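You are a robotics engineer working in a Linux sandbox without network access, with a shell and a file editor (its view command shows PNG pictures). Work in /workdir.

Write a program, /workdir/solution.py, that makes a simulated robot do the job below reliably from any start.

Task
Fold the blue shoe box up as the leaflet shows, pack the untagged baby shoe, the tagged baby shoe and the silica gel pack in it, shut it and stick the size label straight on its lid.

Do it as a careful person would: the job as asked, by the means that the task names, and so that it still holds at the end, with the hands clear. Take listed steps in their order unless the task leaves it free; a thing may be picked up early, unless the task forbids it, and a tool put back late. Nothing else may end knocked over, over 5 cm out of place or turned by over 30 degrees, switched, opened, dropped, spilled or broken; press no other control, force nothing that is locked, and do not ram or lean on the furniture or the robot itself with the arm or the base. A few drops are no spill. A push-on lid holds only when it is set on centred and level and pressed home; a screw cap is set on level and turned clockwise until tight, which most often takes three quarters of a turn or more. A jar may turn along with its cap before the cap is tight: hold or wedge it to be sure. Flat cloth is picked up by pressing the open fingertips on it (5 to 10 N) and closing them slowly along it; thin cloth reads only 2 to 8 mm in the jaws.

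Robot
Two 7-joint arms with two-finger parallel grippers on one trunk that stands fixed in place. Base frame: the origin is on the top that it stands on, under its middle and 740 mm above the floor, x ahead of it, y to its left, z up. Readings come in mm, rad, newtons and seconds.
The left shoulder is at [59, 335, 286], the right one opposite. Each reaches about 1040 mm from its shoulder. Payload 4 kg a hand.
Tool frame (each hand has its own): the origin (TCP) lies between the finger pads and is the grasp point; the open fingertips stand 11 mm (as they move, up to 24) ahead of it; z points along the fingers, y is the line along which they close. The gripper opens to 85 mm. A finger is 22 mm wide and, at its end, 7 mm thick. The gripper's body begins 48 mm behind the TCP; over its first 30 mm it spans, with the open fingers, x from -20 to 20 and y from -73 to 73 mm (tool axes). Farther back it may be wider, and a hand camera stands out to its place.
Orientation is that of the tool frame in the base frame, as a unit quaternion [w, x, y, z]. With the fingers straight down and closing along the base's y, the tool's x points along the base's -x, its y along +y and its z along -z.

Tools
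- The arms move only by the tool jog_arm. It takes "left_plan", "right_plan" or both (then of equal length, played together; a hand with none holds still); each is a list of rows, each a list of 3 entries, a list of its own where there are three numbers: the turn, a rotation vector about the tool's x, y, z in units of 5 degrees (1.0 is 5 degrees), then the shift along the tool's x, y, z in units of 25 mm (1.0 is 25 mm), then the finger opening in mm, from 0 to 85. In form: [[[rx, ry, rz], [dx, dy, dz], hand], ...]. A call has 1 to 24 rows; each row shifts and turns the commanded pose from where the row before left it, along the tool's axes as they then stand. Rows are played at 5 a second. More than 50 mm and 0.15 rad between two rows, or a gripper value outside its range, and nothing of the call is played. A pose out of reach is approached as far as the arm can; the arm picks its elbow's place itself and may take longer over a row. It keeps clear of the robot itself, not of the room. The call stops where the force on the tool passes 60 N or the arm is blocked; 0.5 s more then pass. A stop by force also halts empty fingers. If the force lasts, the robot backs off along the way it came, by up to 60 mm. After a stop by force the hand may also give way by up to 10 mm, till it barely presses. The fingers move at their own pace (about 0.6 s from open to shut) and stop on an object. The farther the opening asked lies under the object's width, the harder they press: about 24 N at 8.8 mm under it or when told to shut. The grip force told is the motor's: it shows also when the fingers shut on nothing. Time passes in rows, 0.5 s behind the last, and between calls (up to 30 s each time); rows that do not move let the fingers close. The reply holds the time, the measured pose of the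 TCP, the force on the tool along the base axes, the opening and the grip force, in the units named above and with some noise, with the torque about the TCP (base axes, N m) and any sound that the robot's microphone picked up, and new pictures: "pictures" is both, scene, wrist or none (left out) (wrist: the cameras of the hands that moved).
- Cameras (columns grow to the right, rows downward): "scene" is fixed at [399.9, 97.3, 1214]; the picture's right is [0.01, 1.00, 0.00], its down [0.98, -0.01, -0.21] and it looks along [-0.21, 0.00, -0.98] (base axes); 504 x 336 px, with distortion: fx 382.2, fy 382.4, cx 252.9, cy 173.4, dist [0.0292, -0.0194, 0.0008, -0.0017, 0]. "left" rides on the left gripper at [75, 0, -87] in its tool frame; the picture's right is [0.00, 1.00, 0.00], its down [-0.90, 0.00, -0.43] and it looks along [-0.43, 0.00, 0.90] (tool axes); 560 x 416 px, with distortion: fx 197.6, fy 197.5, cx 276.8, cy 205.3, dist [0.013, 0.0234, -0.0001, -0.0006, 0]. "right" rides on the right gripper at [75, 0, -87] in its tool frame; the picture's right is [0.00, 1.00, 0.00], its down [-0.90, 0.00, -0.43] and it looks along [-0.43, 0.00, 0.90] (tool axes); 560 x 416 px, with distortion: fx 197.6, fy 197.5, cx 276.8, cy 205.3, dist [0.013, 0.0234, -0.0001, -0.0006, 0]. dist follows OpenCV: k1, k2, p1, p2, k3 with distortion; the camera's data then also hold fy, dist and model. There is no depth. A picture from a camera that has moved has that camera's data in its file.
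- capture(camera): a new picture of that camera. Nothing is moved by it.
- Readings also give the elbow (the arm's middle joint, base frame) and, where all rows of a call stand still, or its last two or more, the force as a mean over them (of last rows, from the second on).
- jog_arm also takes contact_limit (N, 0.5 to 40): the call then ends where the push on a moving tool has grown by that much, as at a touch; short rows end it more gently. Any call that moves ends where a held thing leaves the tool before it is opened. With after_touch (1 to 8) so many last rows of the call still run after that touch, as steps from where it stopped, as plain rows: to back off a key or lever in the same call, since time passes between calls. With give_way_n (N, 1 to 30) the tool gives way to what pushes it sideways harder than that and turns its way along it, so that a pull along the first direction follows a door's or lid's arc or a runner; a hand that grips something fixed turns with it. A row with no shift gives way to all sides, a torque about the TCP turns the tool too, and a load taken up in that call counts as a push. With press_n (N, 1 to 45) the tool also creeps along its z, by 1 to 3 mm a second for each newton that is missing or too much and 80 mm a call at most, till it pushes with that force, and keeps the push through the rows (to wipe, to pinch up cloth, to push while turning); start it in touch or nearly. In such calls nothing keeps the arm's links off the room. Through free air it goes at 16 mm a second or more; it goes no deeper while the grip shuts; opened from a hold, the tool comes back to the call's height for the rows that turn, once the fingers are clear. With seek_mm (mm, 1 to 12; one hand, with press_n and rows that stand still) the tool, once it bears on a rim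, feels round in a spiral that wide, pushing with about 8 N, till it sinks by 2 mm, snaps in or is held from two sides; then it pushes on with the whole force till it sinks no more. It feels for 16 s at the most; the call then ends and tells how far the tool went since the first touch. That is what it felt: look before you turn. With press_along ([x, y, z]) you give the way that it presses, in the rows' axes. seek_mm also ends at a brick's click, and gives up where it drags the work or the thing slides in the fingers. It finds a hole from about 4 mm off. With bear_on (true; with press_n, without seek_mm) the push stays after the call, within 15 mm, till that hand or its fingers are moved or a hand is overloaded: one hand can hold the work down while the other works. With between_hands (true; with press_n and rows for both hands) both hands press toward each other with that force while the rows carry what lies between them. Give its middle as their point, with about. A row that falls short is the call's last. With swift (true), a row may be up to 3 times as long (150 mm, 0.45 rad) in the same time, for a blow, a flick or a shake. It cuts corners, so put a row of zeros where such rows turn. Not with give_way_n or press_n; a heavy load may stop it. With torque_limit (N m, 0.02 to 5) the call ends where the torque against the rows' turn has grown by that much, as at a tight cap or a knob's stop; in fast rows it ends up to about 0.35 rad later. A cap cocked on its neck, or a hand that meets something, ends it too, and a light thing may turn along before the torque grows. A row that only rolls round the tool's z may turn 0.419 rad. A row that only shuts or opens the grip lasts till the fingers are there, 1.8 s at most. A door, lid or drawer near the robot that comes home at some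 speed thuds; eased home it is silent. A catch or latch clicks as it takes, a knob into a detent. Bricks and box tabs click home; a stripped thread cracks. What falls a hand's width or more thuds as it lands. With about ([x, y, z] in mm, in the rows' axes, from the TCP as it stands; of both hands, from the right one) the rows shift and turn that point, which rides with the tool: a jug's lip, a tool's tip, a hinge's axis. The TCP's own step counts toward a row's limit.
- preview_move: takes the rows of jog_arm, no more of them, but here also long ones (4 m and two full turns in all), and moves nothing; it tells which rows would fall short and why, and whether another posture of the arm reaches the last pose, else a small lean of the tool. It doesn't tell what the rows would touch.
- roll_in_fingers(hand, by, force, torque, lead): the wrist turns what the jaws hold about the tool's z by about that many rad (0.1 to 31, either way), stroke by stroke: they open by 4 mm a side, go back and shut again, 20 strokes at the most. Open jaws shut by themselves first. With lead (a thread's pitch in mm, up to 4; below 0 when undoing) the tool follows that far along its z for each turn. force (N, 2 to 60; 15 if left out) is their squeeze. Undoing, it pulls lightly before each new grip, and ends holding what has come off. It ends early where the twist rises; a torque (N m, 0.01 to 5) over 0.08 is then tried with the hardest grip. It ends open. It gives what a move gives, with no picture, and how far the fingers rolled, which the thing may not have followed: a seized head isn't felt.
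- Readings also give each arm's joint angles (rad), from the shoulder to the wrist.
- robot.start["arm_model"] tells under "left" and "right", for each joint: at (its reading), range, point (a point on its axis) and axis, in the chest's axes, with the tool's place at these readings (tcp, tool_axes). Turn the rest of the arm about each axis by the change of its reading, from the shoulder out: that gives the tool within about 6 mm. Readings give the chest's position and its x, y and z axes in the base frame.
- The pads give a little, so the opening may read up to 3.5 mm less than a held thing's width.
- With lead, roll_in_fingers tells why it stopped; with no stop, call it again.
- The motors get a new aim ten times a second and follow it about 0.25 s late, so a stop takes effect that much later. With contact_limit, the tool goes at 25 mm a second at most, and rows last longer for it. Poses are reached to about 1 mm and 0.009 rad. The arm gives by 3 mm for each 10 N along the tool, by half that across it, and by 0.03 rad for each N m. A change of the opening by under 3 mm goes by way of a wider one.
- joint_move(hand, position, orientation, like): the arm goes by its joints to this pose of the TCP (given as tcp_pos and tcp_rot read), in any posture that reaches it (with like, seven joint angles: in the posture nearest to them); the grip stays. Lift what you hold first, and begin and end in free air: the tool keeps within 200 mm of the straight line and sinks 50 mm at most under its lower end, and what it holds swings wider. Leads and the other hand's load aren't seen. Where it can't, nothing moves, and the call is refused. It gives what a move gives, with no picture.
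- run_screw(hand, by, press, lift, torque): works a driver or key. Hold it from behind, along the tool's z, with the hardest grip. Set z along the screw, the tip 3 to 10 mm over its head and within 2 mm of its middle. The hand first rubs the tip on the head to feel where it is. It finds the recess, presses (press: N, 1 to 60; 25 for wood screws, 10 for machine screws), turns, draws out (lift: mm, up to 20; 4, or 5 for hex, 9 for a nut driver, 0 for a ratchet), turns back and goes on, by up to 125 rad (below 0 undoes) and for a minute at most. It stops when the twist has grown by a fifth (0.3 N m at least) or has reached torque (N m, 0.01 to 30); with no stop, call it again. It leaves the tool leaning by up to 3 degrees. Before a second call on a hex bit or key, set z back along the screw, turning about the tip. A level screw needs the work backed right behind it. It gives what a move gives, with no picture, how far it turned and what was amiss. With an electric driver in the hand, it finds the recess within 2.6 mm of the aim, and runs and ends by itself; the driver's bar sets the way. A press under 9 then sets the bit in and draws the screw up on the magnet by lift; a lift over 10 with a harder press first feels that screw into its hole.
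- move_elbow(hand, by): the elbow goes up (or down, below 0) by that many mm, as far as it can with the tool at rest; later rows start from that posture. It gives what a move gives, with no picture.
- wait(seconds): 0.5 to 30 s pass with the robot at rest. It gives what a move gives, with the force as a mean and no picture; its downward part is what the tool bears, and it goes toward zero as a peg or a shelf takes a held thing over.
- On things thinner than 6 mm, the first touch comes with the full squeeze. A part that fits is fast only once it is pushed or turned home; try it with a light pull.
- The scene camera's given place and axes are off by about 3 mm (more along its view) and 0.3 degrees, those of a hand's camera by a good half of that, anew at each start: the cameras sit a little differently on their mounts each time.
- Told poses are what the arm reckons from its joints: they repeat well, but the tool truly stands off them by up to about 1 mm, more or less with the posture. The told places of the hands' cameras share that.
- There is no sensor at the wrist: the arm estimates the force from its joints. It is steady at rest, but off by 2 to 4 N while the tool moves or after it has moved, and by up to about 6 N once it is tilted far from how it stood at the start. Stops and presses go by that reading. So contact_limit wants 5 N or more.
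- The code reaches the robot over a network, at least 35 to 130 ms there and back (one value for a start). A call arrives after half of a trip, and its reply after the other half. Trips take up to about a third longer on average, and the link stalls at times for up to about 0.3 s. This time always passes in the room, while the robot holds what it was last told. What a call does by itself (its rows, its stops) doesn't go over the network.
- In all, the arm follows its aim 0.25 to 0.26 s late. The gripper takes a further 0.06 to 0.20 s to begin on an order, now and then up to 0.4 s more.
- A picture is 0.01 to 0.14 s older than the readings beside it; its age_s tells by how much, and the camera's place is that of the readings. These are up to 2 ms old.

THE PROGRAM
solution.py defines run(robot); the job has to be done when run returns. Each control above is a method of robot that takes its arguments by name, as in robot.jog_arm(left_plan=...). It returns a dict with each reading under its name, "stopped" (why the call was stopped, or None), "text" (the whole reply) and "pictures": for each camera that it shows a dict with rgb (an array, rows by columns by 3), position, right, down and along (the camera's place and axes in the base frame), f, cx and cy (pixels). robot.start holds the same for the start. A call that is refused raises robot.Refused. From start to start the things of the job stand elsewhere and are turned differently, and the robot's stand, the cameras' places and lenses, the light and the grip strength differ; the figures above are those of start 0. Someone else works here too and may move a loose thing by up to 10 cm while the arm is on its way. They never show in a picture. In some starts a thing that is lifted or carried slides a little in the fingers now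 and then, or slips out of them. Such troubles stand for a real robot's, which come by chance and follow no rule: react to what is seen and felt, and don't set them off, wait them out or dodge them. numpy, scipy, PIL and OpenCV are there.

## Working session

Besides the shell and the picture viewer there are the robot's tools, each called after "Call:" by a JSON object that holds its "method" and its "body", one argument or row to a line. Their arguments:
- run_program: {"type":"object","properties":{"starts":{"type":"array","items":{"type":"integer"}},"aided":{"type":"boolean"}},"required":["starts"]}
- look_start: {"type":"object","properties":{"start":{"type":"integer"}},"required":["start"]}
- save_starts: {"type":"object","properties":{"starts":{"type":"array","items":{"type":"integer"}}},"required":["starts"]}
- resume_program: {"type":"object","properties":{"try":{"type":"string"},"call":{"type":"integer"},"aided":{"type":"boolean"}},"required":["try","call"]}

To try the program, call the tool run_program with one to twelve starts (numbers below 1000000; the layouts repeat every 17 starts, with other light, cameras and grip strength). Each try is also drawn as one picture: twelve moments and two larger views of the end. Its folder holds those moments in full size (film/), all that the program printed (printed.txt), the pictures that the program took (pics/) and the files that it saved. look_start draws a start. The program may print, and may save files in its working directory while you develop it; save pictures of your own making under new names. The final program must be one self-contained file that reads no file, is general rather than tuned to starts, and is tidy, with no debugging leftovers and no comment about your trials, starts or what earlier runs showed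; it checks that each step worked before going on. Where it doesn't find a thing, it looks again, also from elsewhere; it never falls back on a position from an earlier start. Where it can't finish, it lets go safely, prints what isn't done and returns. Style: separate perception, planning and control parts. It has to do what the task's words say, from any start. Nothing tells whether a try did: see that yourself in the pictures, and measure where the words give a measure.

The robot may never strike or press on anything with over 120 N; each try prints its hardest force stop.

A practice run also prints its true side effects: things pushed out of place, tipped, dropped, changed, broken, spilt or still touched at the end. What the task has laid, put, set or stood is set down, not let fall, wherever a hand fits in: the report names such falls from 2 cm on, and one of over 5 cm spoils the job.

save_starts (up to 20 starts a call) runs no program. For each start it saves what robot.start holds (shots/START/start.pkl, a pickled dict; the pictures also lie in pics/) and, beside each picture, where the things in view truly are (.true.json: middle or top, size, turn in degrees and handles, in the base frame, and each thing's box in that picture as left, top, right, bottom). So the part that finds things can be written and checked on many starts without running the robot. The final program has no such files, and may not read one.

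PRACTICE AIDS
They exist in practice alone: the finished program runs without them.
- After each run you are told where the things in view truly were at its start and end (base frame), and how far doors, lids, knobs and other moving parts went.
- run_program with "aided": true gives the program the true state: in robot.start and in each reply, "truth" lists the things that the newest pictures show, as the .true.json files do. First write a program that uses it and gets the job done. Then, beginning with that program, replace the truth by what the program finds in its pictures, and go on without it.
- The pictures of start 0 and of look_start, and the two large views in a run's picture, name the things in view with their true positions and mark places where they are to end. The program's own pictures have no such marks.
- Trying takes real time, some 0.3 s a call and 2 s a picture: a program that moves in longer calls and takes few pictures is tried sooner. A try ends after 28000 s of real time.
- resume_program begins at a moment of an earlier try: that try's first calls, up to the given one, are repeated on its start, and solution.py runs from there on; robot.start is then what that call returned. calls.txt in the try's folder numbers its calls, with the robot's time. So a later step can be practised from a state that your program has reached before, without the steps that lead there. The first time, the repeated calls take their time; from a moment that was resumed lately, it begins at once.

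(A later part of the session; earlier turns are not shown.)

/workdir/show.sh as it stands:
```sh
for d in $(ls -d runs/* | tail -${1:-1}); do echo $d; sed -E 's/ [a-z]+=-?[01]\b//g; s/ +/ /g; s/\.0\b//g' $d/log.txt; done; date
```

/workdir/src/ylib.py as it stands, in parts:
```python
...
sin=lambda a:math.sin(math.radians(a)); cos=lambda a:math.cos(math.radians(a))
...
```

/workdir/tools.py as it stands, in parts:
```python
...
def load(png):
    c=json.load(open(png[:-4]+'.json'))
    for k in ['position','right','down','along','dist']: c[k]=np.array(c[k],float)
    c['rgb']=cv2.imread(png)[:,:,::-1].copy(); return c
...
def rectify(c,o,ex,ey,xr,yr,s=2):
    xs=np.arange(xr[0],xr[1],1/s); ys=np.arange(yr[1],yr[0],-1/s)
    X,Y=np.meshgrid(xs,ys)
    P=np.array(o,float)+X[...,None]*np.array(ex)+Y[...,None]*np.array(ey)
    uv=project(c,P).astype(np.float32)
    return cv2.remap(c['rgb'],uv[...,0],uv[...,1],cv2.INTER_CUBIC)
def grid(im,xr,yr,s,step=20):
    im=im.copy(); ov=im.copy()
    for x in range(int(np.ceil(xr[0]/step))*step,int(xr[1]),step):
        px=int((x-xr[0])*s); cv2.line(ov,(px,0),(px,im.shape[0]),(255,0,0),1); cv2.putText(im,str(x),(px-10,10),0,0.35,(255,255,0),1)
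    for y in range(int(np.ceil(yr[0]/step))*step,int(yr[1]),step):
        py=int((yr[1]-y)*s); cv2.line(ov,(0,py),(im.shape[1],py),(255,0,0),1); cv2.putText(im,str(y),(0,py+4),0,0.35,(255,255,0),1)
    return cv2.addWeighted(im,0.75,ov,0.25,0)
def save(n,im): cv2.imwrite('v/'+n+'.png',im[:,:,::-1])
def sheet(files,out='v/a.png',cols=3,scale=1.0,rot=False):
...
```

```bash
cd /workdir; sh show.sh; python - <<'E'
from tools import *
import glob
f=sorted(glob.glob('runs/039_*/pics/*.png')); f=[a for a in f if '000' not in a and 'scene' not in a]; print(f)
sheet([a for a in f if 'right' in a]+[a for a in f if 'left' in a],cols=4,scale=0.85)
E
```

```text
runs/039_start16
2 t7 r err [ 0.2 0.6 -0.3] F [-1.3 1.9 -0.6] w 85.2 l err [-0.1 0.6 0.1] F [-0.5 -0.5 0.8] w 85.2
 ANG 2 fw~=0 box [276, 90, 2] 88 0
3 t8 r err [ 0.3 0.1 -0.3] F [-1.5 1.6 0.3] w 85.2 l err [-0.6 0.6 0. ] F [-0.8 -0.1 1.5] w 85.2
 ANG 3 fw~=0 box [276, 90, 2] 88 0
4 t12 r err [ 0.3 0.1 -0.4] F [ 0.7 -0.4 0.4] w 85.2 l err [-0.6 0.9 -0.4] F [-0.6 0.7 -0.3] w 85.2
 ANG 4 fw~=0 box [276, 90, 2] 88 0
5 t14 r err [ 0.5 0.1 -0.5] F [-0.4 1.3 0.8] w 85.2 l err [-0.7 0.8 0.7] F [-1.4 0.7 -0.3] w 85.2
 ANG 5 box [276, 90, 2] 88 0
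[{'name': 'label feeder', 'centre': [296, 437, 38], 'size': [120, 118, 75], 'yaw': 124, 'tilt': 0, 'foot_top_z': [0, 75]}]
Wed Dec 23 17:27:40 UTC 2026
['runs/039_start16/pics/003_left.png', 'runs/039_start16/pics/003_right.png', 'runs/039_start16/pics/004_left.png', 'runs/039_start16/pics/004_right.png', 'runs/039_start16/pics/005_left.png', 'runs/039_start16/pics/005_right.png', 'runs/039_start16/pics/007_left.png', 'runs/039_start16/pics/007_right.png']
```

View /workdir/v/a.png

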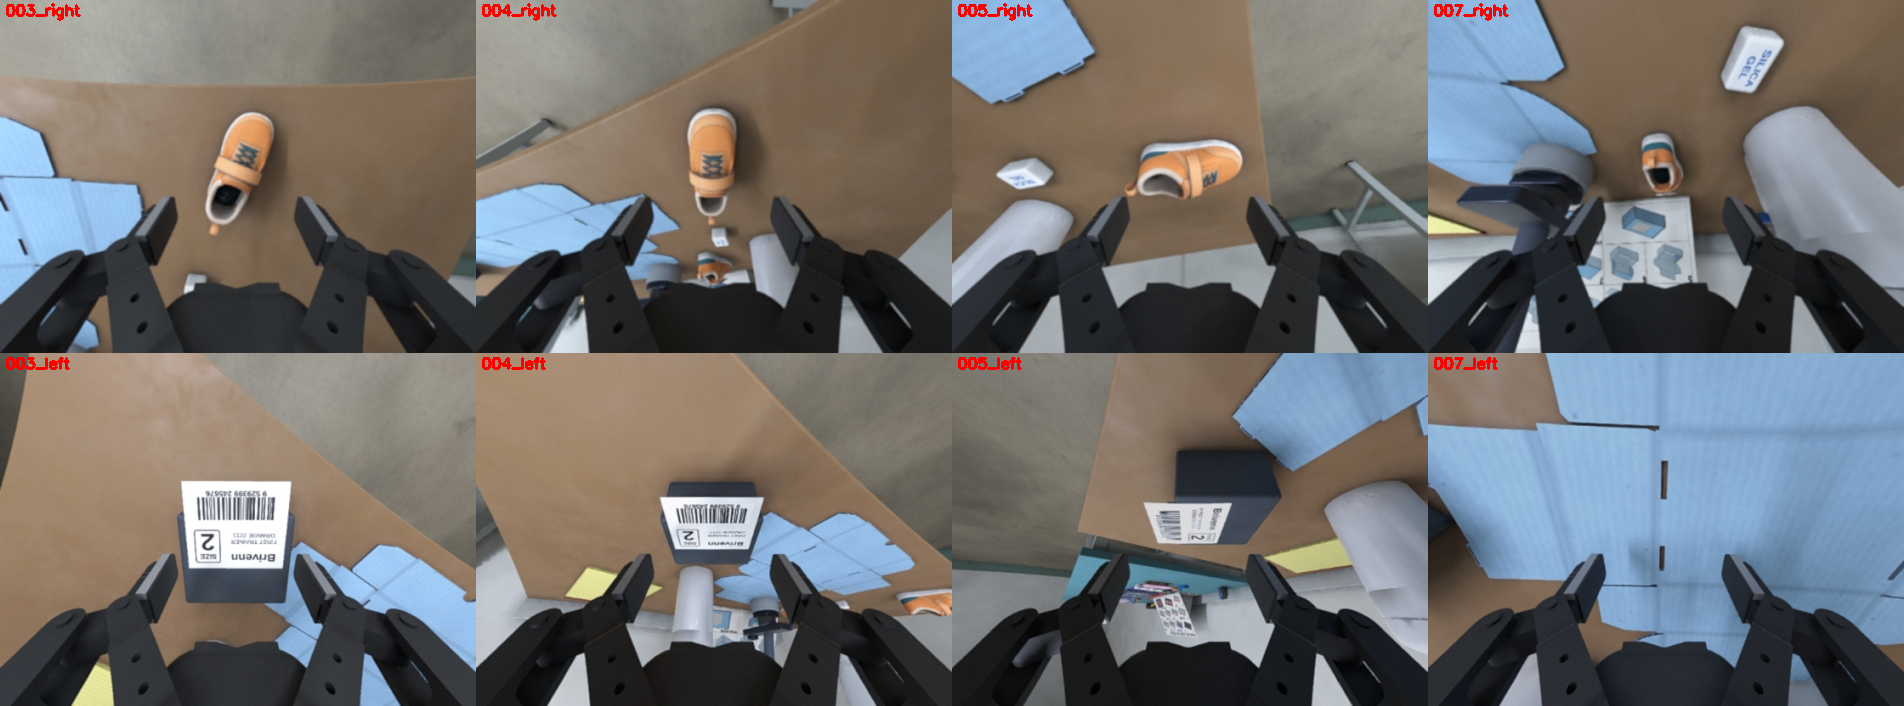

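```bash
cd /workdir; python - <<'E'
from tools import *
a=np.radians(-113); ex=np.array([np.cos(a),np.sin(a),0]); ey=np.array([-np.sin(a),np.cos(a),0])
ims=[]
for f,z in (('003',50),('003',10),('004',50),('005',50)):
    c=load('runs/039_start16/pics/%s_right.png'%f)
    ims.append(grid(rectify(c,(356,-306,z),ex,ey,(-45,45),(-85,85),4),(-45,45),(-85,85),4,10))
c=load('runs/039_start16/pics/005_right.png')
s=grid(rectify(c,(356,-306,0),ey,(0,0,1),(-85,85),(-20,80),4),(-85,85),(-20,80),4,10)
s=np.vstack([s,np.zeros((680-400,680,3),np.uint8)])[:,:]
save('a',np.hstack(ims+[cv2.resize(s,(476,680))]))
E
python - <<'E'
import json,glob
for s in range(17):
  for f in glob.glob('/workdir/shots/%d/pics/*.true.json'%s):
    for t in json.load(open(f))['things']:
        if ('tag' in t['name'] and 'moves' in t) and s in (0,4,13): print(s,t)
E
```

```text
0 {'name': 'baby shoe tag', 'centre': [204.0, -120.0, 52.0], 'moves': 'turns', 'axis': [-0.45, 0.03, 0.89], 'pivot': [188.0, -119.0, 44.0], 'now': -0.0, 'shut_open': [-10.0, 30.0]}
0 {'name': 'baby shoe tag', 'centre': [204.0, -120.0, 52.0], 'moves': 'turns', 'axis': [-0.45, 0.03, 0.89], 'pivot': [188.0, -119.0, 44.0], 'now': -0.0, 'shut_open': [-10.0, 30.0], 'box': [163, 21, 187, 53]}
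0 {'name': 'baby shoe tag', 'centre': [204.0, -120.0, 52.0], 'moves': 'turns', 'axis': [-0.45, 0.03, 0.89], 'pivot': [188.0, -119.0, 44.0], 'now': -0.0, 'shut_open': [-10.0, 30.0]}
4 {'name': 'baby shoe tag', 'centre': [192.0, -270.0, 52.0], 'moves': 'turns', 'axis': [-0.44, 0.1, 0.89], 'pivot': [176.0, -267.0, 44.0], 'now': -0.0, 'shut_open': [-10.0, 30.0], 'box': [138, 234, 153, 252]}
4 {'name': 'baby shoe tag', 'centre': [192.0, -270.0, 52.0], 'moves': 'turns', 'axis': [-0.44, 0.1, 0.89], 'pivot': [176.0, -267.0, 44.0], 'now': -0.0, 'shut_open': [-10.0, 30.0]}
4 {'name': 'baby shoe tag', 'centre': [192.0, -270.0, 52.0], 'moves': 'turns', 'axis': [-0.44, 0.1, 0.89], 'pivot': [176.0, -267.0, 44.0], 'now': -0.0, 'shut_open': [-10.0, 30.0]}
13 {'name': 'baby shoe tag', 'centre': [346.0, -628.0, 52.0], 'moves': 'turns', 'axis': [0.01, 0.45, 0.89], 'pivot': [346.0, -612.0, 44.0], 'now': 0.0, 'shut_open': [-10.0, 30.0], 'box': [150, 275, 168, 291]}
13 {'name': 'baby shoe tag', 'centre': [346.0, -628.0, 52.0], 'moves': 'turns', 'axis': [0.01, 0.45, 0.89], 'pivot': [346.0, -612.0, 44.0], 'now': 0.0, 'shut_open': [-10.0, 30.0], 'box': [289, 272, 305, 288]}
13 {'name': 'baby shoe tag', 'centre': [346.0, -628.0, 52.0], 'moves': 'turns', 'axis': [0.01, 0.45, 0.89], 'pivot': [346.0, -612.0, 44.0], 'now': 0.0, 'shut_open': [-10.0, 30.0]}
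```

View /workdir/v/a.png

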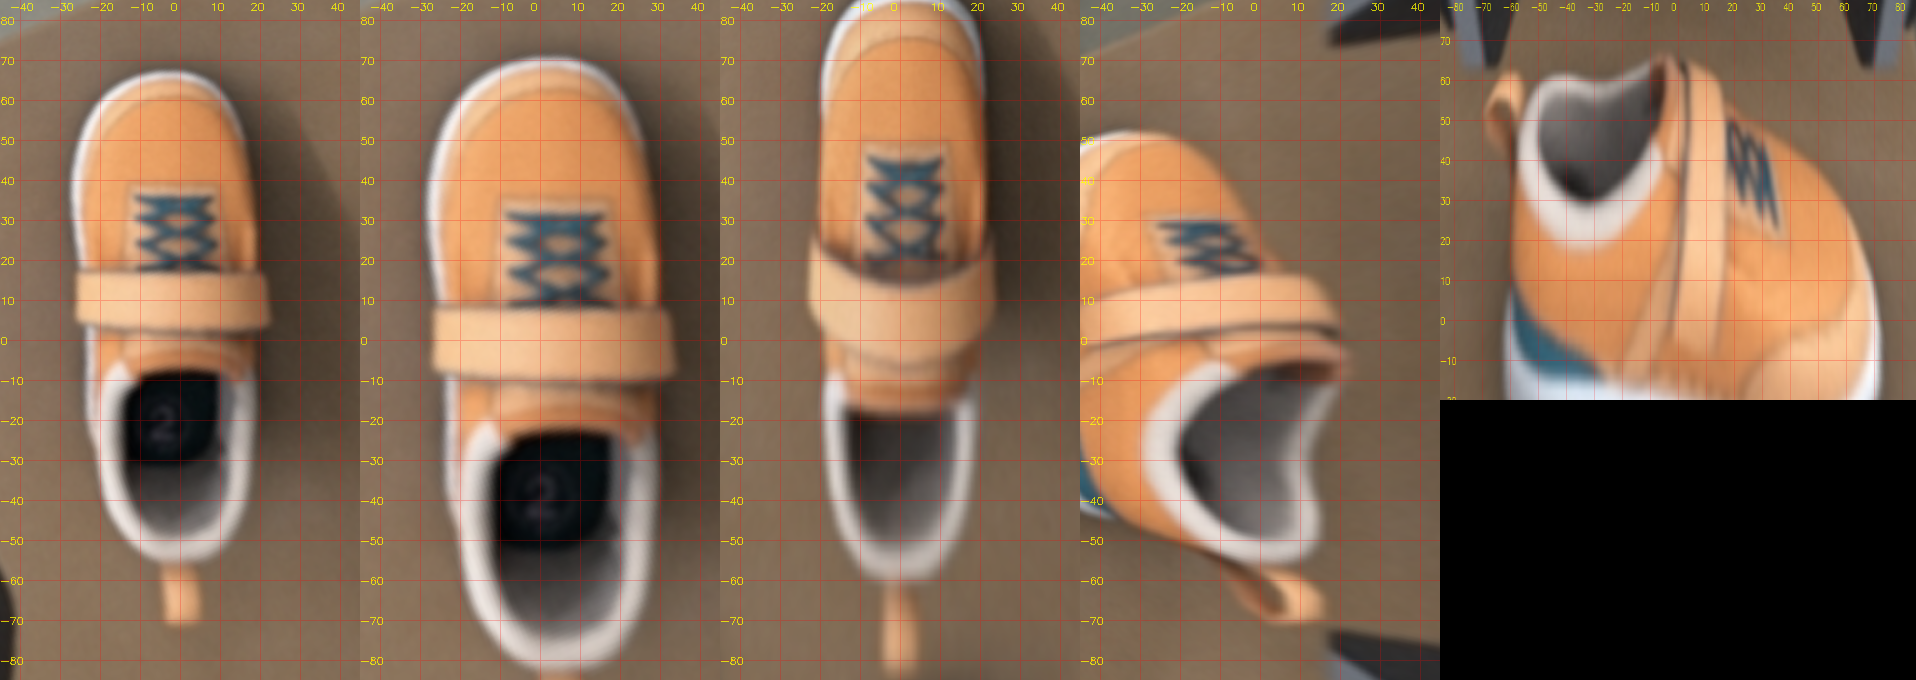

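```bash
cd /workdir && ls && cat mk.py && cat show.sh && cat src/ylib.py
```

```text
geo.py
lay.py
mk.py
pics
runs
shots
show.sh
solution.py
src
start0
t1.py
tools.py
top.py
v
import sys,json,glob
files=[a for a in sys.argv[1:] if not a.isdigit()]; nums=[a for a in sys.argv[1:] if a.isdigit()]
src=''.join(open('src/%s.py'%f).read() for f in files)
if nums:
    d=json.load(open(glob.glob('runs/%s_*'%nums[0])[0]+'/state.json')); n=int(nums[1]); k=max(int(i) for i in d if int(i)<=n)
    src+='\nSTATE=(%r,%d)\n'%(d[str(k)],n)
open('solution.py','w').write(src)
for d in $(ls -d runs/* | tail -${1:-1}); do echo $d; sed -E 's/ [a-z]+=-?[01]\b//g; s/ +/ /g; s/\.0\b//g' $d/log.txt; done; date
import numpy as np, time, json, math
from scipy.spatial.transform import Rotation as Rot
np.set_printoptions(precision=1,suppress=True,linewidth=200)
def qR(q): return Rot.from_quat([q[1],q[2],q[3],q[0]]).as_matrix()
rx=lambda a:Rot.from_euler('x',a,degrees=True).as_matrix()
ry=lambda a:Rot.from_euler('y',a,degrees=True).as_matrix()
rz=lambda a:Rot.from_euler('z',a,degrees=True).as_matrix()
D=np.diag([-1.,1,-1])
V=lambda *a:np.array(a,float)
sin=lambda a:math.sin(math.radians(a)); cos=lambda a:math.cos(math.radians(a))
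SH={'left':V(59,335,286),'right':V(59,-335,286)}
def down(az): return rz(az+180)@D
def lean(az,a): return Rot.from_rotvec(math.radians(a)*V(-sin(az),cos(az),0)).as_matrix()
def ahead(w): return 11.2+0.963*(math.sqrt(56.7**2-(w/2-5.5)**2)-43)
def wrap(a): return (a+180)%360-180
def split(R):
    z=-R[:,2]; ax=np.cross([0,0,1],z); n=np.linalg.norm(ax)
    t=ax/n*math.atan2(n,z[2]) if n>1e-9 else V(0,0,0)
    x=Rot.from_rotvec(-t).apply(R[:,0]); return t,math.degrees(math.atan2(x[1],x[0]))
def rho(h,p,R):
    w=p-309.5*R[:,2]-SH[h]; a=math.degrees(math.atan2(w[1],w[0])); return wrap(split(R)[1]-a),a
def interp(h,p,R,p1,R1,step,n=1,ang=0.14):
    t0,_=split(R); t1,_=split(R1); r0,a0=rho(h,p,R); r1,a1=rho(h,p1,R1)
    y0=a0+r0; y1=a0+wrap(a1-a0)+r1
    if abs(wrap(y1-y0))<30: y1=y0+wrap(y1-y0)
    tot=np.linalg.norm(t1-t0+V(0,0,math.radians(y1-y0)))
    n=max(n,int(np.ceil(max(np.linalg.norm(p1-p)/step,tot*1.03/ang))))
    return [(p+(p1-p)*k,Rot.from_rotvec(t0+(t1-t0)*k).as_matrix()@down(y0+(y1-y0)*k)) for k in np.arange(1,n+1)/n]
class X:
    def __init__(s,robot):
        s.r=robot; s.st=robot.start; s.cmd={h:s.meas(h) for h in('left','right')}
        s.w={h:min(85,s.st[h+'_width']) if s.st[h+'_width']>2 and s.st[h+'_gripper_force']<5 else 0 for h in s.cmd}
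        s.T={}; s.note(s.st); s.log=open('log.txt','w'); s.n=0; s.o=V(0,0,0); s.B=np.eye(3)
    def p(s,*a): print(*a,file=s.log,flush=True)
    def note(s,r):
        if r.get('truth'):
            for t in r['truth']: s.T[t['name'].replace('blue shoe box ','')]=dict(t)
            s.seen=[t['name'].replace('blue shoe box ','') for t in r['truth']]
    def meas(s,h): return np.array(s.st[h+'_tcp_pos'],float),qR(s.st[h+'_tcp_rot'])
    def F(s,h): return np.array(s.st[h+'_ft_force'])
    def frame(s,o=None,yaw=None):
        if o is None: t=s.T['blue shoe box']; o=t['centre']; yaw=t['yaw']
        s.o=V(o[0],o[1],0); s.B=rz(yaw); s.yaw=yaw
    def wp(s,p,R,w=None,side=0,tip=True,step=45,n=1):
        "box-frame waypoint; side: which pad face (tool y sign) is the point; tip: at the fingertip's level"
        return dict(p=V(*p),R=R,w=w,side=side,tip=tip,step=step,n=n)
    def path(s,h,pts):
        out=[];p,R=s.cmd[h]; w=s.w[h]
        for k in pts:
            if k['w'] is not None: w=k['w']
            R1=s.B@k['R']; p1=s.o+s.B@k['p']-R1@V(0,k['side']*w/2,ahead(w) if k['tip'] else 0)
            out+=[(q,Q,w) for q,Q in interp(h,p,R,p1,R1,k['step'],k['n'])]; p,R=p1,R1
        return out
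    def rows(s,h,path):
        out=[];p,R=s.cmd[h]
        for q,Q,w in path:
            out.append([list(map(float,Rot.from_matrix(R.T@Q).as_rotvec()/math.radians(5))),list(map(float,R.T@(q-p)/25)),float(w)]); p,R=q,Q; s.w[h]=w
        s.cmd[h]=(p,R); return out
    def go(s,plans,pic=None,quiet=False,**kw):
        import re
        paths={h:s.path(h,v) for h,v in plans.items()}
        n=max(len(v) for v in paths.values())
        for h in plans: paths[h]=paths[h]+[paths[h][-1]]*(n-len(paths[h]))
        i=0; again=0
        while i<n:
            k={h+'_plan':s.rows(h,v[i:i+24]) for h,v in paths.items()}
            if pic and i+24>=n: k['pictures']=pic
            s.st=s.r.jog_arm(**k,**kw); s.n+=1; s.note(s.st)
            extra=[l for l in s.st['text'].split('\n') if not l.startswith(('left_','right_','chest','time_s','left joints','right joints'))]
            if extra: s.p('   !',s.n,extra)
            if s.st['stopped'] or 'out of reach' in s.st['text']:
                for h in plans: s.cmd[h]=s.meas(h)
                m=re.search(r'stopped in row (\d+).*held thing left',s.st['text'])
                if m and again<4:
                    again+=1; i+=max(0,int(m.group(1))-2); continue
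                if not kw: s.cap('scene'); raise RuntimeError('stop')
                break
            i+=24
        if not quiet: s.p(s.n,'t%.0f'%s.st['time_s'],*['%s err %s F %s w %.1f'%(h[0],s.B.T@(s.meas(h)[0]-s.cmd[h][0]),s.B.T@s.F(h),s.st[h+'_width']) for h in plans])
        if pic: s.angles()
        return s.st
    def wait(s,t): s.st=s.r.wait(seconds=t); s.n+=1
    def cap(s,c):
        r=s.r.capture(camera=c); s.n+=1; s.note(r); s.angles(); return r
    def angles(s):
        b=s.T.get('blue shoe box',{})
        ab=lambda k:''.join(w[0] for w in k.split())
        s.p('   ANG',s.n,' '.join('%s=%.0f'%(ab(k),s.T[k]['now']) for k in s.seen if 'now' in s.T[k] and 'shoe' not in k),'box' if 'blue shoe box' in s.seen else 'old',b.get('centre'),b.get('yaw'),b.get('tilt',''))
import pickle
_go=X.go
def go(s,*a,**k):
    try: return _go(s,*a,**k)
    finally: s.keep()
def keep(s):
    s.states=getattr(s,'states',{}); s.states[s.n]=dict(cmd={h:(p.tolist(),R.tolist()) for h,(p,R) in s.cmd.items()},w=dict(s.w),o=s.o.tolist(),yaw=s.yaw)
    json.dump(s.states,open('state.json','w'))
def restore(s,d,n):
    s.cmd={h:(np.array(p),np.array(R)) for h,(p,R) in d['cmd'].items()}; s.w=d['w']; s.frame(d['o'],d['yaw']); s.n=n
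X.go=go; X.keep=keep; X.restore=restore
def angles(s):
    b=s.T.get('blue shoe box',{}); ab=lambda k:''.join(w[0] for w in k.split())
    a={ab(k):s.T[k]['now'] for k in s.seen if 'now' in s.T[k] and 'shoe' not in k}
    for k in s.seen:
        if k.endswith('ear') and k.split()[1][0]+'w' not in a:
            ax=np.array(s.T[k]['axis'])@s.B; sg=(1 if k.split()[1]=='front' else -1)
            if k.startswith('left'): ax=-ax
            a[k.split()[1][0]+'w~']=math.degrees(math.atan2(ax[2]*sg,-ax[1]))%360
    s.p('   ANG',s.n,' '.join('%s=%.0f'%kv for kv in sorted(a.items())),'box' if 'blue shoe box' in s.seen else 'old',b.get('centre'),b.get('yaw'),b.get('tilt',''))
X.angles=angles
```

```bash
cd /workdir && cat src/y4.py && cat src/y5.py && cat src/y7.py && cat src/m.py
```

```text
class Edge:
    "a flat panel: hinge point H, outward azimuth az, length L"
    def __init__(s,x,H,az,L,cam):
        s.x=x; s.H=V(*H,0); s.az=az; s.d=V(cos(az),sin(az),0); s.L=L; s.R0=down(cam); s.side=1 if s.R0[:,1]@s.d>0 else -1
    def P(s,d,z,l,w=55,**kw): return s.x.wp(s.H+s.d*d+V(0,0,z),lean(s.az,l)@s.R0,w,s.side,**kw)
    def C(s,d,z,w,l=0,**kw): return s.x.wp(s.H+s.d*d+V(0,0,z),lean(s.az,l)@s.R0,w,0,tip=False,**kw)
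    def above(s): return [s.P(s.L+9,120,6),s.P(s.L+9,15,6)]
    def stage1(s,h,top=50,pre=(7.5,9.5)):
        x=s.x; L=s.L
        x.go({h:[s.P(L+9,0.3,6,step=6),s.P(L-pre[0],0.3,6,step=5)]},quiet=1)
        ts=[t for t in (1.5,3.5,6,10,15,21,28,35,42,50,58,66,74) if t<=top]
        arc=[s.P((L-np.interp(t,[0,12,40,70],[pre[0],pre[1],pre[1],5]))*cos(t),(L-np.interp(t,[0,12,40,70],[pre[0],pre[1],pre[1],5]))*sin(t),6) for t in ts]
        x.go({h:arc[:6]})
        x.go({h:arc[6:]+[s.P((L+16)*cos(top-5),(L+16)*sin(top-5),10),s.P(L+9,45,20)]},pic='scene')
    def ramp(s):
        f=s.L/74.5
        return [s.P(s.L+1,6,20,step=20),s.P(s.L-11,7,20),s.P(43.5*f,25*f,20,step=12),s.P(23.5*f,38*f,15,step=15),s.P(9.5,42*f,5)]
def need(x,name,lo,hi=999):
    if name in x.seen and not lo<=x.T[name]['now']<=hi: raise RuntimeError(name)
SIDE={1:'right',-1:'left'}
def front(x,A,Bh,s):
    wp=x.wp; RA=lean(90+90*s,15)@down(180); e=Edge(x,(50*s,-66.5),-90,74.5,90-90*s)
    x.go({A:[wp((-15*s,15,150),RA,0),wp((-15*s,15,15),RA)],Bh:e.above()},quiet=1)
    x.go({A:[wp((-15*s,15,-7),RA,step=6)]},quiet=1)
    e.stage1(Bh)
    x.go({Bh:e.ramp()+[e.C(0,60,30,n=2),e.C(0,60,0,n=3)]},quiet=1)
    x.go({A:[wp((-15*s,15,40),RA),wp((-150*s,105,120),RA)]},quiet=1)
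def drag(x,Bh,s,o,yaw):
    x.frame(o,yaw); x.go({Bh:[x.wp((50*s,-66.5,60),down(90-90*s),tip=False,step=25)]},pic='scene')
def back(x,A,Bh,s):
    wp=x.wp; k=-s; RB=down(90-90*s); e=Edge(x,(105*k,107),90-90*k,63,90); RP=lean(-90,15)@RB
    x.go({Bh:[wp((50*s,-66.5,60),RB,25,tip=False,n=2),wp((50*s,-66.5,90),RB,25),wp((50*s,30,90),RP,0),wp((50*s,30,12),RP),wp((50*s,30,-7),RP,step=6)],A:e.above()},quiet=1)
    e.stage1(A)
    def at(t,l=None,dz=0,**kw):
        R=lean(-90,t-42 if l is None else l)@e.R0; c=V(105*k,66.5+45*cos(t)-42*sin(t),1.5+45*sin(t)+42*cos(t)+dz)-5.5*R[:,2]
        return wp(c,R,tip=False,**kw)
    x.go({A:e.ramp()+[e.C(0,49,20,n=2),at(0),at(0,w=0,n=3)]},pic='scene')
    x.go({A:[at(t) for t in (3,7,12,18,25,33,41,48)]},pic='scene'); need(x,'back wall',35)
    x.go({A:[at(t) for t in (56,64,72,80,87,92)]},pic='scene'); need(x,'back wall',80)
    x.go({A:[at(92,50,-8,step=4)]},pic='scene')
    x.go({A:[at(92,38,-17,n=4)]},pic='scene')
    x.go({A:[at(92,25,-28,n=4)]},pic='both'); need(x,'back wall',80)
    x.go({Bh:[wp((60*s,10,100),RP),wp((50*s,-100,100),RB)]},pic='scene')
def overfold(x,Bh,s):
    e=Edge(x,(50*s,-66.5),-90,74.5,90-90*s)
    over=lambda t,**k:e.P(60*cos(t)+1.5*sin(t),1.5+60*sin(t)-1.5*cos(t),0,**k)
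    x.go({Bh:[e.P(70,90,10),e.P(70,40,10),e.P(25,40,10,step=15),e.P(-10,58,0,step=15)]+[over(t) for t in (110,120,130,136,142,148,154)]},pic='scene')
    x.wait(12)
    x.go({Bh:[over(t) for t in (140,125,110)]+[e.P(15,58,0,n=2),e.P(15,100,0)]},pic='scene')
def ears(x,A,k):
    wp=x.wp; R0=down(-90); out=90-90*k
    R=lean(out,12)@R0
    c=lambda f,r=42,o=15:(k*(105+r*cos(f)+o*sin(f)),-67.5+r*sin(f)-o*cos(f))
    Rf=lambda f:lean(90,8*min(1,max(0,(f-60)/90)))@lean(out,25)@R0
    x.go({A:[wp((*c(0,42,28),120),Rf(0),0),wp((*c(0,42,28),14),Rf(0))]+[wp((*c(f),14),Rf(f)) for f in range(0,166,15)]+[wp((*c(170),14),Rf(170),n=5)]},pic='scene')
    x.go({A:[wp((*c(135),50),Rf(170)),wp((*c(120),95),Rf(170)),wp((k*200,0,110),R)]},pic='scene'); need(x,SIDE[k]+' front ear',65)
    c=lambda f,r=42,o=15:(k*(105+r*cos(f)+o*sin(f)),66.5-r*sin(f)+o*cos(f))
    Rf=lambda f:lean(-90,15*min(1,max(0,(f-30)/90)))@lean(out,35-15*min(1,max(0,(f-90)/60)))@R0
    x.go({A:[wp((k*200,40,60),Rf(0)),wp((k*200,92,30),Rf(0)),wp((k*150,90,25),Rf(0))]+[wp((*c(f),25),Rf(f)) for f in range(0,91,15)]},pic='scene')
    x.go({A:[wp((*c(f),25),Rf(f)) for f in range(105,166,15)]+[wp((*c(170),25),Rf(170),n=5)]},pic='both')
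    x.go({A:[wp((*c(135),50),Rf(170)),wp((*c(120),95),Rf(170)),wp((k*220,0,130),R0)]},pic='both'); need(x,SIDE[k]+' back ear',65); x.p(x.T[SIDE[k]+' back ear']['now'])
def raise_side(x,A,k):
    e=Edge(x,(186.5*k,20),90-90*k,79,-90); P=e.P
    x.go({A:e.above()})
    e.stage1(A,top=66,pre=(7.5,8))
    e=Edge(x,(186.5*k,0),90-90*k,79,-90); P=e.P
    x.go({A:[P(80,6,20,step=20),P(67,7,20),P(45,30,20,step=12),P(22,52,15,step=15),P(3,62,5)]},pic='scene')
    Q=lambda t,**kw:e.C(-78.5+75*cos(t)+7*cos(45+t/2),75*sin(t)+62,10,**kw)
    x.go({A:[Q(20,n=3)]+[Q(t) for t in range(30,91,10)]},pic='scene')
    x.wait(3)
    x.go({A:[e.C(-66,140,50,n=2),e.C(-46,190,50),e.C(74,170,50,25)]},pic='scene')
def roll(x,A,k):
    e=Edge(x,(0,0),90-90*k,0,-90); P=lambda a,z,l,w=50,**kw:e.P(a,z,l,w,**kw)
    x.go({A:[P(250,85,30),P(160,85,30,step=20)]},pic='scene')
    x.go({A:[P(130,75,30,step=10),P(112,58,28,step=10)]},pic='scene')
    x.go({A:[P(110,45,12,step=10),P(110,38,0,step=10)]},pic='scene')
    x.go({A:[P(110,38,0,w) for w in (43,36,29,22,15)]},pic='scene')
    x.go({A:[e.C(104.5,62,0,n=4)]},pic='both')
    x.go({A:[e.C(104.5,62,30,n=2),e.C(104.5,130,30)]},pic='both')
def front(x,A,Bh,s):
    wp=x.wp; RA=lean(90+90*s,15)@down(180); e=Edge(x,(45*s,-66.5),-90,74.5,90-90*s)
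    x.go({A:[wp((-15*s,40,150),RA,0),wp((-15*s,40,15),RA)],Bh:e.above()},quiet=1)
    x.go({A:[wp((-15*s,40,-7),RA,step=6)]},quiet=1)
    e.stage1(Bh)
    e=Edge(x,(80*s,-66.5),-90,74.5,90-90*s)
    over=lambda t,**k:e.P(60*cos(t)+1.5*sin(t),1.5+60*sin(t)-1.5*cos(t),0,**k)
    x.go({Bh:[e.P(83,45,20)]+e.ramp()+[e.P(-10,58,0,step=15)]+[over(t) for t in (110,120,130,136,142,148,154)]},pic='scene')
    x.wait(10)
    x.go({Bh:[over(t) for t in (140,125,110,95)]+[e.C(0,64,40,n=2)]},pic='scene')
    x.go({Bh:[e.C(0,64,0,n=3)]})
    x.go({A:[wp((-15*s,40,60),RA),wp((-150*s,105,130),RA)]},quiet=1)
def drag(x,Bh,s,o,yaw):
    x.frame(o,yaw); x.go({Bh:[x.wp((80*s,-66.5,64),down(90-90*s),tip=False,step=25)]},pic='scene')
def back(x,A,Bh,s):
    wp=x.wp; k=-s; RB=down(90-90*s); e=Edge(x,(105*k,107),90-90*k,63,90); RP=lean(-90,15)@RB
    x.go({Bh:[wp((80*s,-66.5,64),RB,25,tip=False,n=2),wp((80*s,-66.5,95),RB,25),wp((50*s,40,95),RP,0),wp((50*s,40,12),RP),wp((50*s,40,-7),RP,step=6)],A:e.above()},pic='scene')
    e.stage1(A)
    def at(t,l=None,dz=0,**kw):
        R=lean(-90,t-50 if l is None else l)@e.R0; c=V(105*k,66.5+54*cos(t)-44*sin(t),1.5+54*sin(t)+44*cos(t)+dz)-5.5*R[:,2]
        return wp(c,R,tip=False,**kw)
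    x.go({A:e.ramp()+[e.C(0,52,20,n=2),at(0),at(0,w=0,n=3)]},pic='scene')
    x.go({A:[at(t) for t in (3,7,12,18,25,33,41,48)]},pic='scene'); need(x,'back wall',35)
    x.go({A:[at(t) for t in (56,64,72,80,87,92)]},pic='scene'); need(x,'back wall',80)
    x.go({A:[at(92,None,-11,step=4)]},pic='scene')
    x.go({Bh:[wp((60*s,20,100),RP),wp((170*s,-60,130),RB)]},pic='scene')
def earpose(x,k,t,e,a=36,b=6,l=50,w=None,dz=0,**kw):
    Rw=lean(-90,t); Re=lean(90-90*k,90-e)
    R=Rw@Re@lean(90,l)@down(90); p=V(105*k,66.5,1.5+dz)+Rw@(Re@V(0,b,a))
    return x.wp(p-R[:,2]*ahead(0),R,w,tip=False,**kw)
def back(x,A,Bh,s):
    wp=x.wp; k=-s; RB=down(90-90*s); e=Edge(x,(105*k,97),90-90*k,63,90); RP=lean(-90,15)@down(-90)
    x.go({Bh:[wp((80*s,-66.5,64),RB,25,tip=False,n=2),wp((80*s,-66.5,95),RB,25),wp((50*s,28,95),RP,0),wp((50*s,28,12),RP),wp((50*s,28,-7),RP,step=6)],A:e.above()},pic='scene')
    e.stage1(A)
    at=lambda *a,**kw:earpose(x,k,*a,**kw)
    x.go({A:e.ramp()+[e.C(0,56,20,n=2),at(0,90),at(0,90,w=0,n=3)]},pic='scene')
    x.go({A:[at(t,90) for t in (3,7,12,18,25,33,41,48)]},pic='scene'); need(x,'back wall',35)
    x.go({A:[at(t,e) for t,e in ((55,85),(62,78),(68,71),(74,64),(79,58),(84,55),(88,55))]},pic='scene'); need(x,'back wall',75)
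    x.go({A:[at(88,55,dz=-10,step=4)]},pic='scene')
    x.go({Bh:[wp((50*s,28,10),RP,step=6),wp((60*s,20,100),RP),wp((170*s,-60,130),RP)]},pic='scene')
def back_ear(x,A,k):
    out=90-90*k; R0=down(-90); W=lambda u,v,z,lo,lf,**kw:x.wp((k*u,v,z),lean(-90,lf)@lean(out,lo)@R0,0,**kw)
    x.go({A:[W(200,0,110,30,0),W(195,45,40,47,0),W(195,92,24,47,0),W(158,90,22,47,0)]+[W(*p) for p in[(157,70,22,47,0),(155,50,22,47,0),(148,32,22,45,8),(132,20,24,35,14),(112,16,28,25,18),(90,20,32,20,22),(74,32,36,15,24),(66,44,38,15,25)]]+[W(65,47,38,15,25,n=5)]},pic='scene')
    x.go({A:[W(80,15,45,15,22),W(90,0,95,15,15),W(170,-70,120,20,0)]},pic='scene')
def front_ear(x,A,k):
    wp=x.wp; R0=down(-90); out=90-90*k
    c=lambda f,r=42,o=15:(k*(105+r*cos(f)+o*sin(f)),-67.5+r*sin(f)-o*cos(f))
    Rf=lambda f:lean(90,8*min(1,max(0,(f-60)/90)))@lean(out,25)@R0
    x.go({A:[wp((*c(0,42,32),110),Rf(0),0),wp((*c(0,42,32),14),Rf(0))]+[wp((*c(f),14),Rf(f)) for f in range(0,166,15)]+[wp((*c(165),14),Rf(170),n=4)]},pic='scene')
    x.go({A:[wp((*c(135),50),Rf(170)),wp((*c(120),95),Rf(170)),wp((k*200,0,110),lean(out,12)@R0)]},pic='scene')
def raise_side(x,A,k):
    e=Edge(x,(186.5*k,20),90-90*k,79,-90); P=e.P
    x.go({A:e.above()})
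    e.stage1(A,top=58,pre=(7.5,8))
    e=Edge(x,(186.5*k,-5),90-90*k,79,-90); P=e.P
    x.go({A:[P(80,6,20,step=20),P(67,7,20),P(45,30,20,step=12),P(22,52,15,step=15),P(3,62,5)]},pic='scene')
    Q=lambda t,**kw:e.C(-78.5+75*cos(t)+7*cos(45+t/2),75*sin(t)+62,10,**kw)
    x.go({A:[Q(20,n=3)]+[Q(t) for t in range(30,91,10)]},pic='scene')
    x.go({A:[e.C(-66,140,40,n=2),e.C(-30,130,60),e.C(0,120,60),e.C(10,175,60),e.C(70,170,0,15)]},pic='scene')
def roll(x,A,k):
    e=Edge(x,(0,-5),90-90*k,0,-90)
    I=lambda u,z,l,w,**kw:x.wp((k*u,-5,z),lean(e.az,l)@e.R0,w,-e.side,**kw)
    x.go({A:[I(235,95,15,0),I(175,95,15,0,step=20),I(135,105,15,0,step=15),I(105,110,12,0,step=15)]},pic='scene')
    x.go({A:[I(84,104,8,0,step=12),I(70,92,0,0,step=12),I(66,82,-8,0,n=3)]},pic='scene')
    x.go({A:[I(66,82,-8,w) for w in range(6,73,6)]+[I(66,80,0,72),I(66,78,8,72)]},pic='both')
    x.go({A:[I(*p) for p in[(66,72,8,66),(66,66,8,60),(67,60,6,54),(69,54,4,48),(72,48,2,42),(76,43,0,36)]]},pic='both')
    x.go({A:[I(*p) for p in[(80,39,0,30),(85,36,0,25),(90,34,0,20),(95,33,0,15)]]},pic='both')
    x.go({A:[e.C(104.5,57,0,n=4)]},pic='both')
    x.go({A:[e.C(104.5,57,30,n=3),e.C(104.5,130,30)]},pic='both')
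def latch(x,A,k):
    e=Edge(x,(0,-5),90-90*k,0,-90); heard=0
    for w in (8.7,8.0,9.2,7.5):
        for z,ww in ((33,14),(33,w),(20,w),(9,w),(30,w)):
            x.go({A:[e.C(104.5,z,ww,n=3)]},pic='scene' if z==9 else None); heard+=x.st['text'].count('click')
        if heard: return
    raise RuntimeError('no click')
def roll(x,A,k):
    e=Edge(x,(0,-5),90-90*k,0,-90)
    I=lambda u,z,l,w,**kw:x.wp((k*u,-5,z),lean(e.az,l)@e.R0,w,-e.side,**kw)
    x.go({A:[I(235,95,15,0),I(175,95,15,0,step=20),I(135,105,15,0,step=15),I(105,110,12,0,step=15)]})
    x.go({A:[I(84,104,8,0,step=12),I(70,92,0,0,step=12),I(66,82,-8,0,n=3)]},pic='scene')
    x.go({A:[I(66,82,-8,w) for w in range(6,73,6)]+[I(66,80,0,72),I(66,78,8,72)]},pic='scene')
    x.go({A:[I(*p) for p in[(66,72,8,66),(66,66,8,60),(67,60,6,54),(69,54,4,48),(72,48,2,42),(76,43,0,36)]]},pic='scene')
    x.go({A:[I(*p) for p in[(80,39,0,30),(85,36,0,25),(90,34,0,20),(95,33,0,15)]]},pic='scene')
def run(robot):
    x=X(robot); wp=x.wp; x.frame((0,0),0)
    def view(h,c,az,el,d,roll=0):
        "camera looks at c from azimuth az, elevation el"
        a=-V(cos(az)*cos(el),sin(az)*cos(el),sin(el)); 
        R=lean(az,90-el+25.5)@down(az+180) if roll else lean(az,90-el-25.5)@down(az)
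        cam=V(*c)-a*d
        return wp(cam-R@V(75,0,-87),R,85,tip=False)
    S=(356,-306,30); L=(327,458,75)
    for a,b in [((S,0,72,190),(L,34,72,170)),((S,-23,45,200),(L,34,40,200)),((S,67,45,200),(L,-56,30,220)),(((11,-168,30),0,35,260),((276,190,3),0,65,140))]:
        try: x.go({'right':[view('right',*a)],'left':[view('left',*b)]},pic='wrist')
        except RuntimeError as e: x.p('ABORT',e)
    x.p([t for t in x.T.values() if 'feeder' in t['name']])
```

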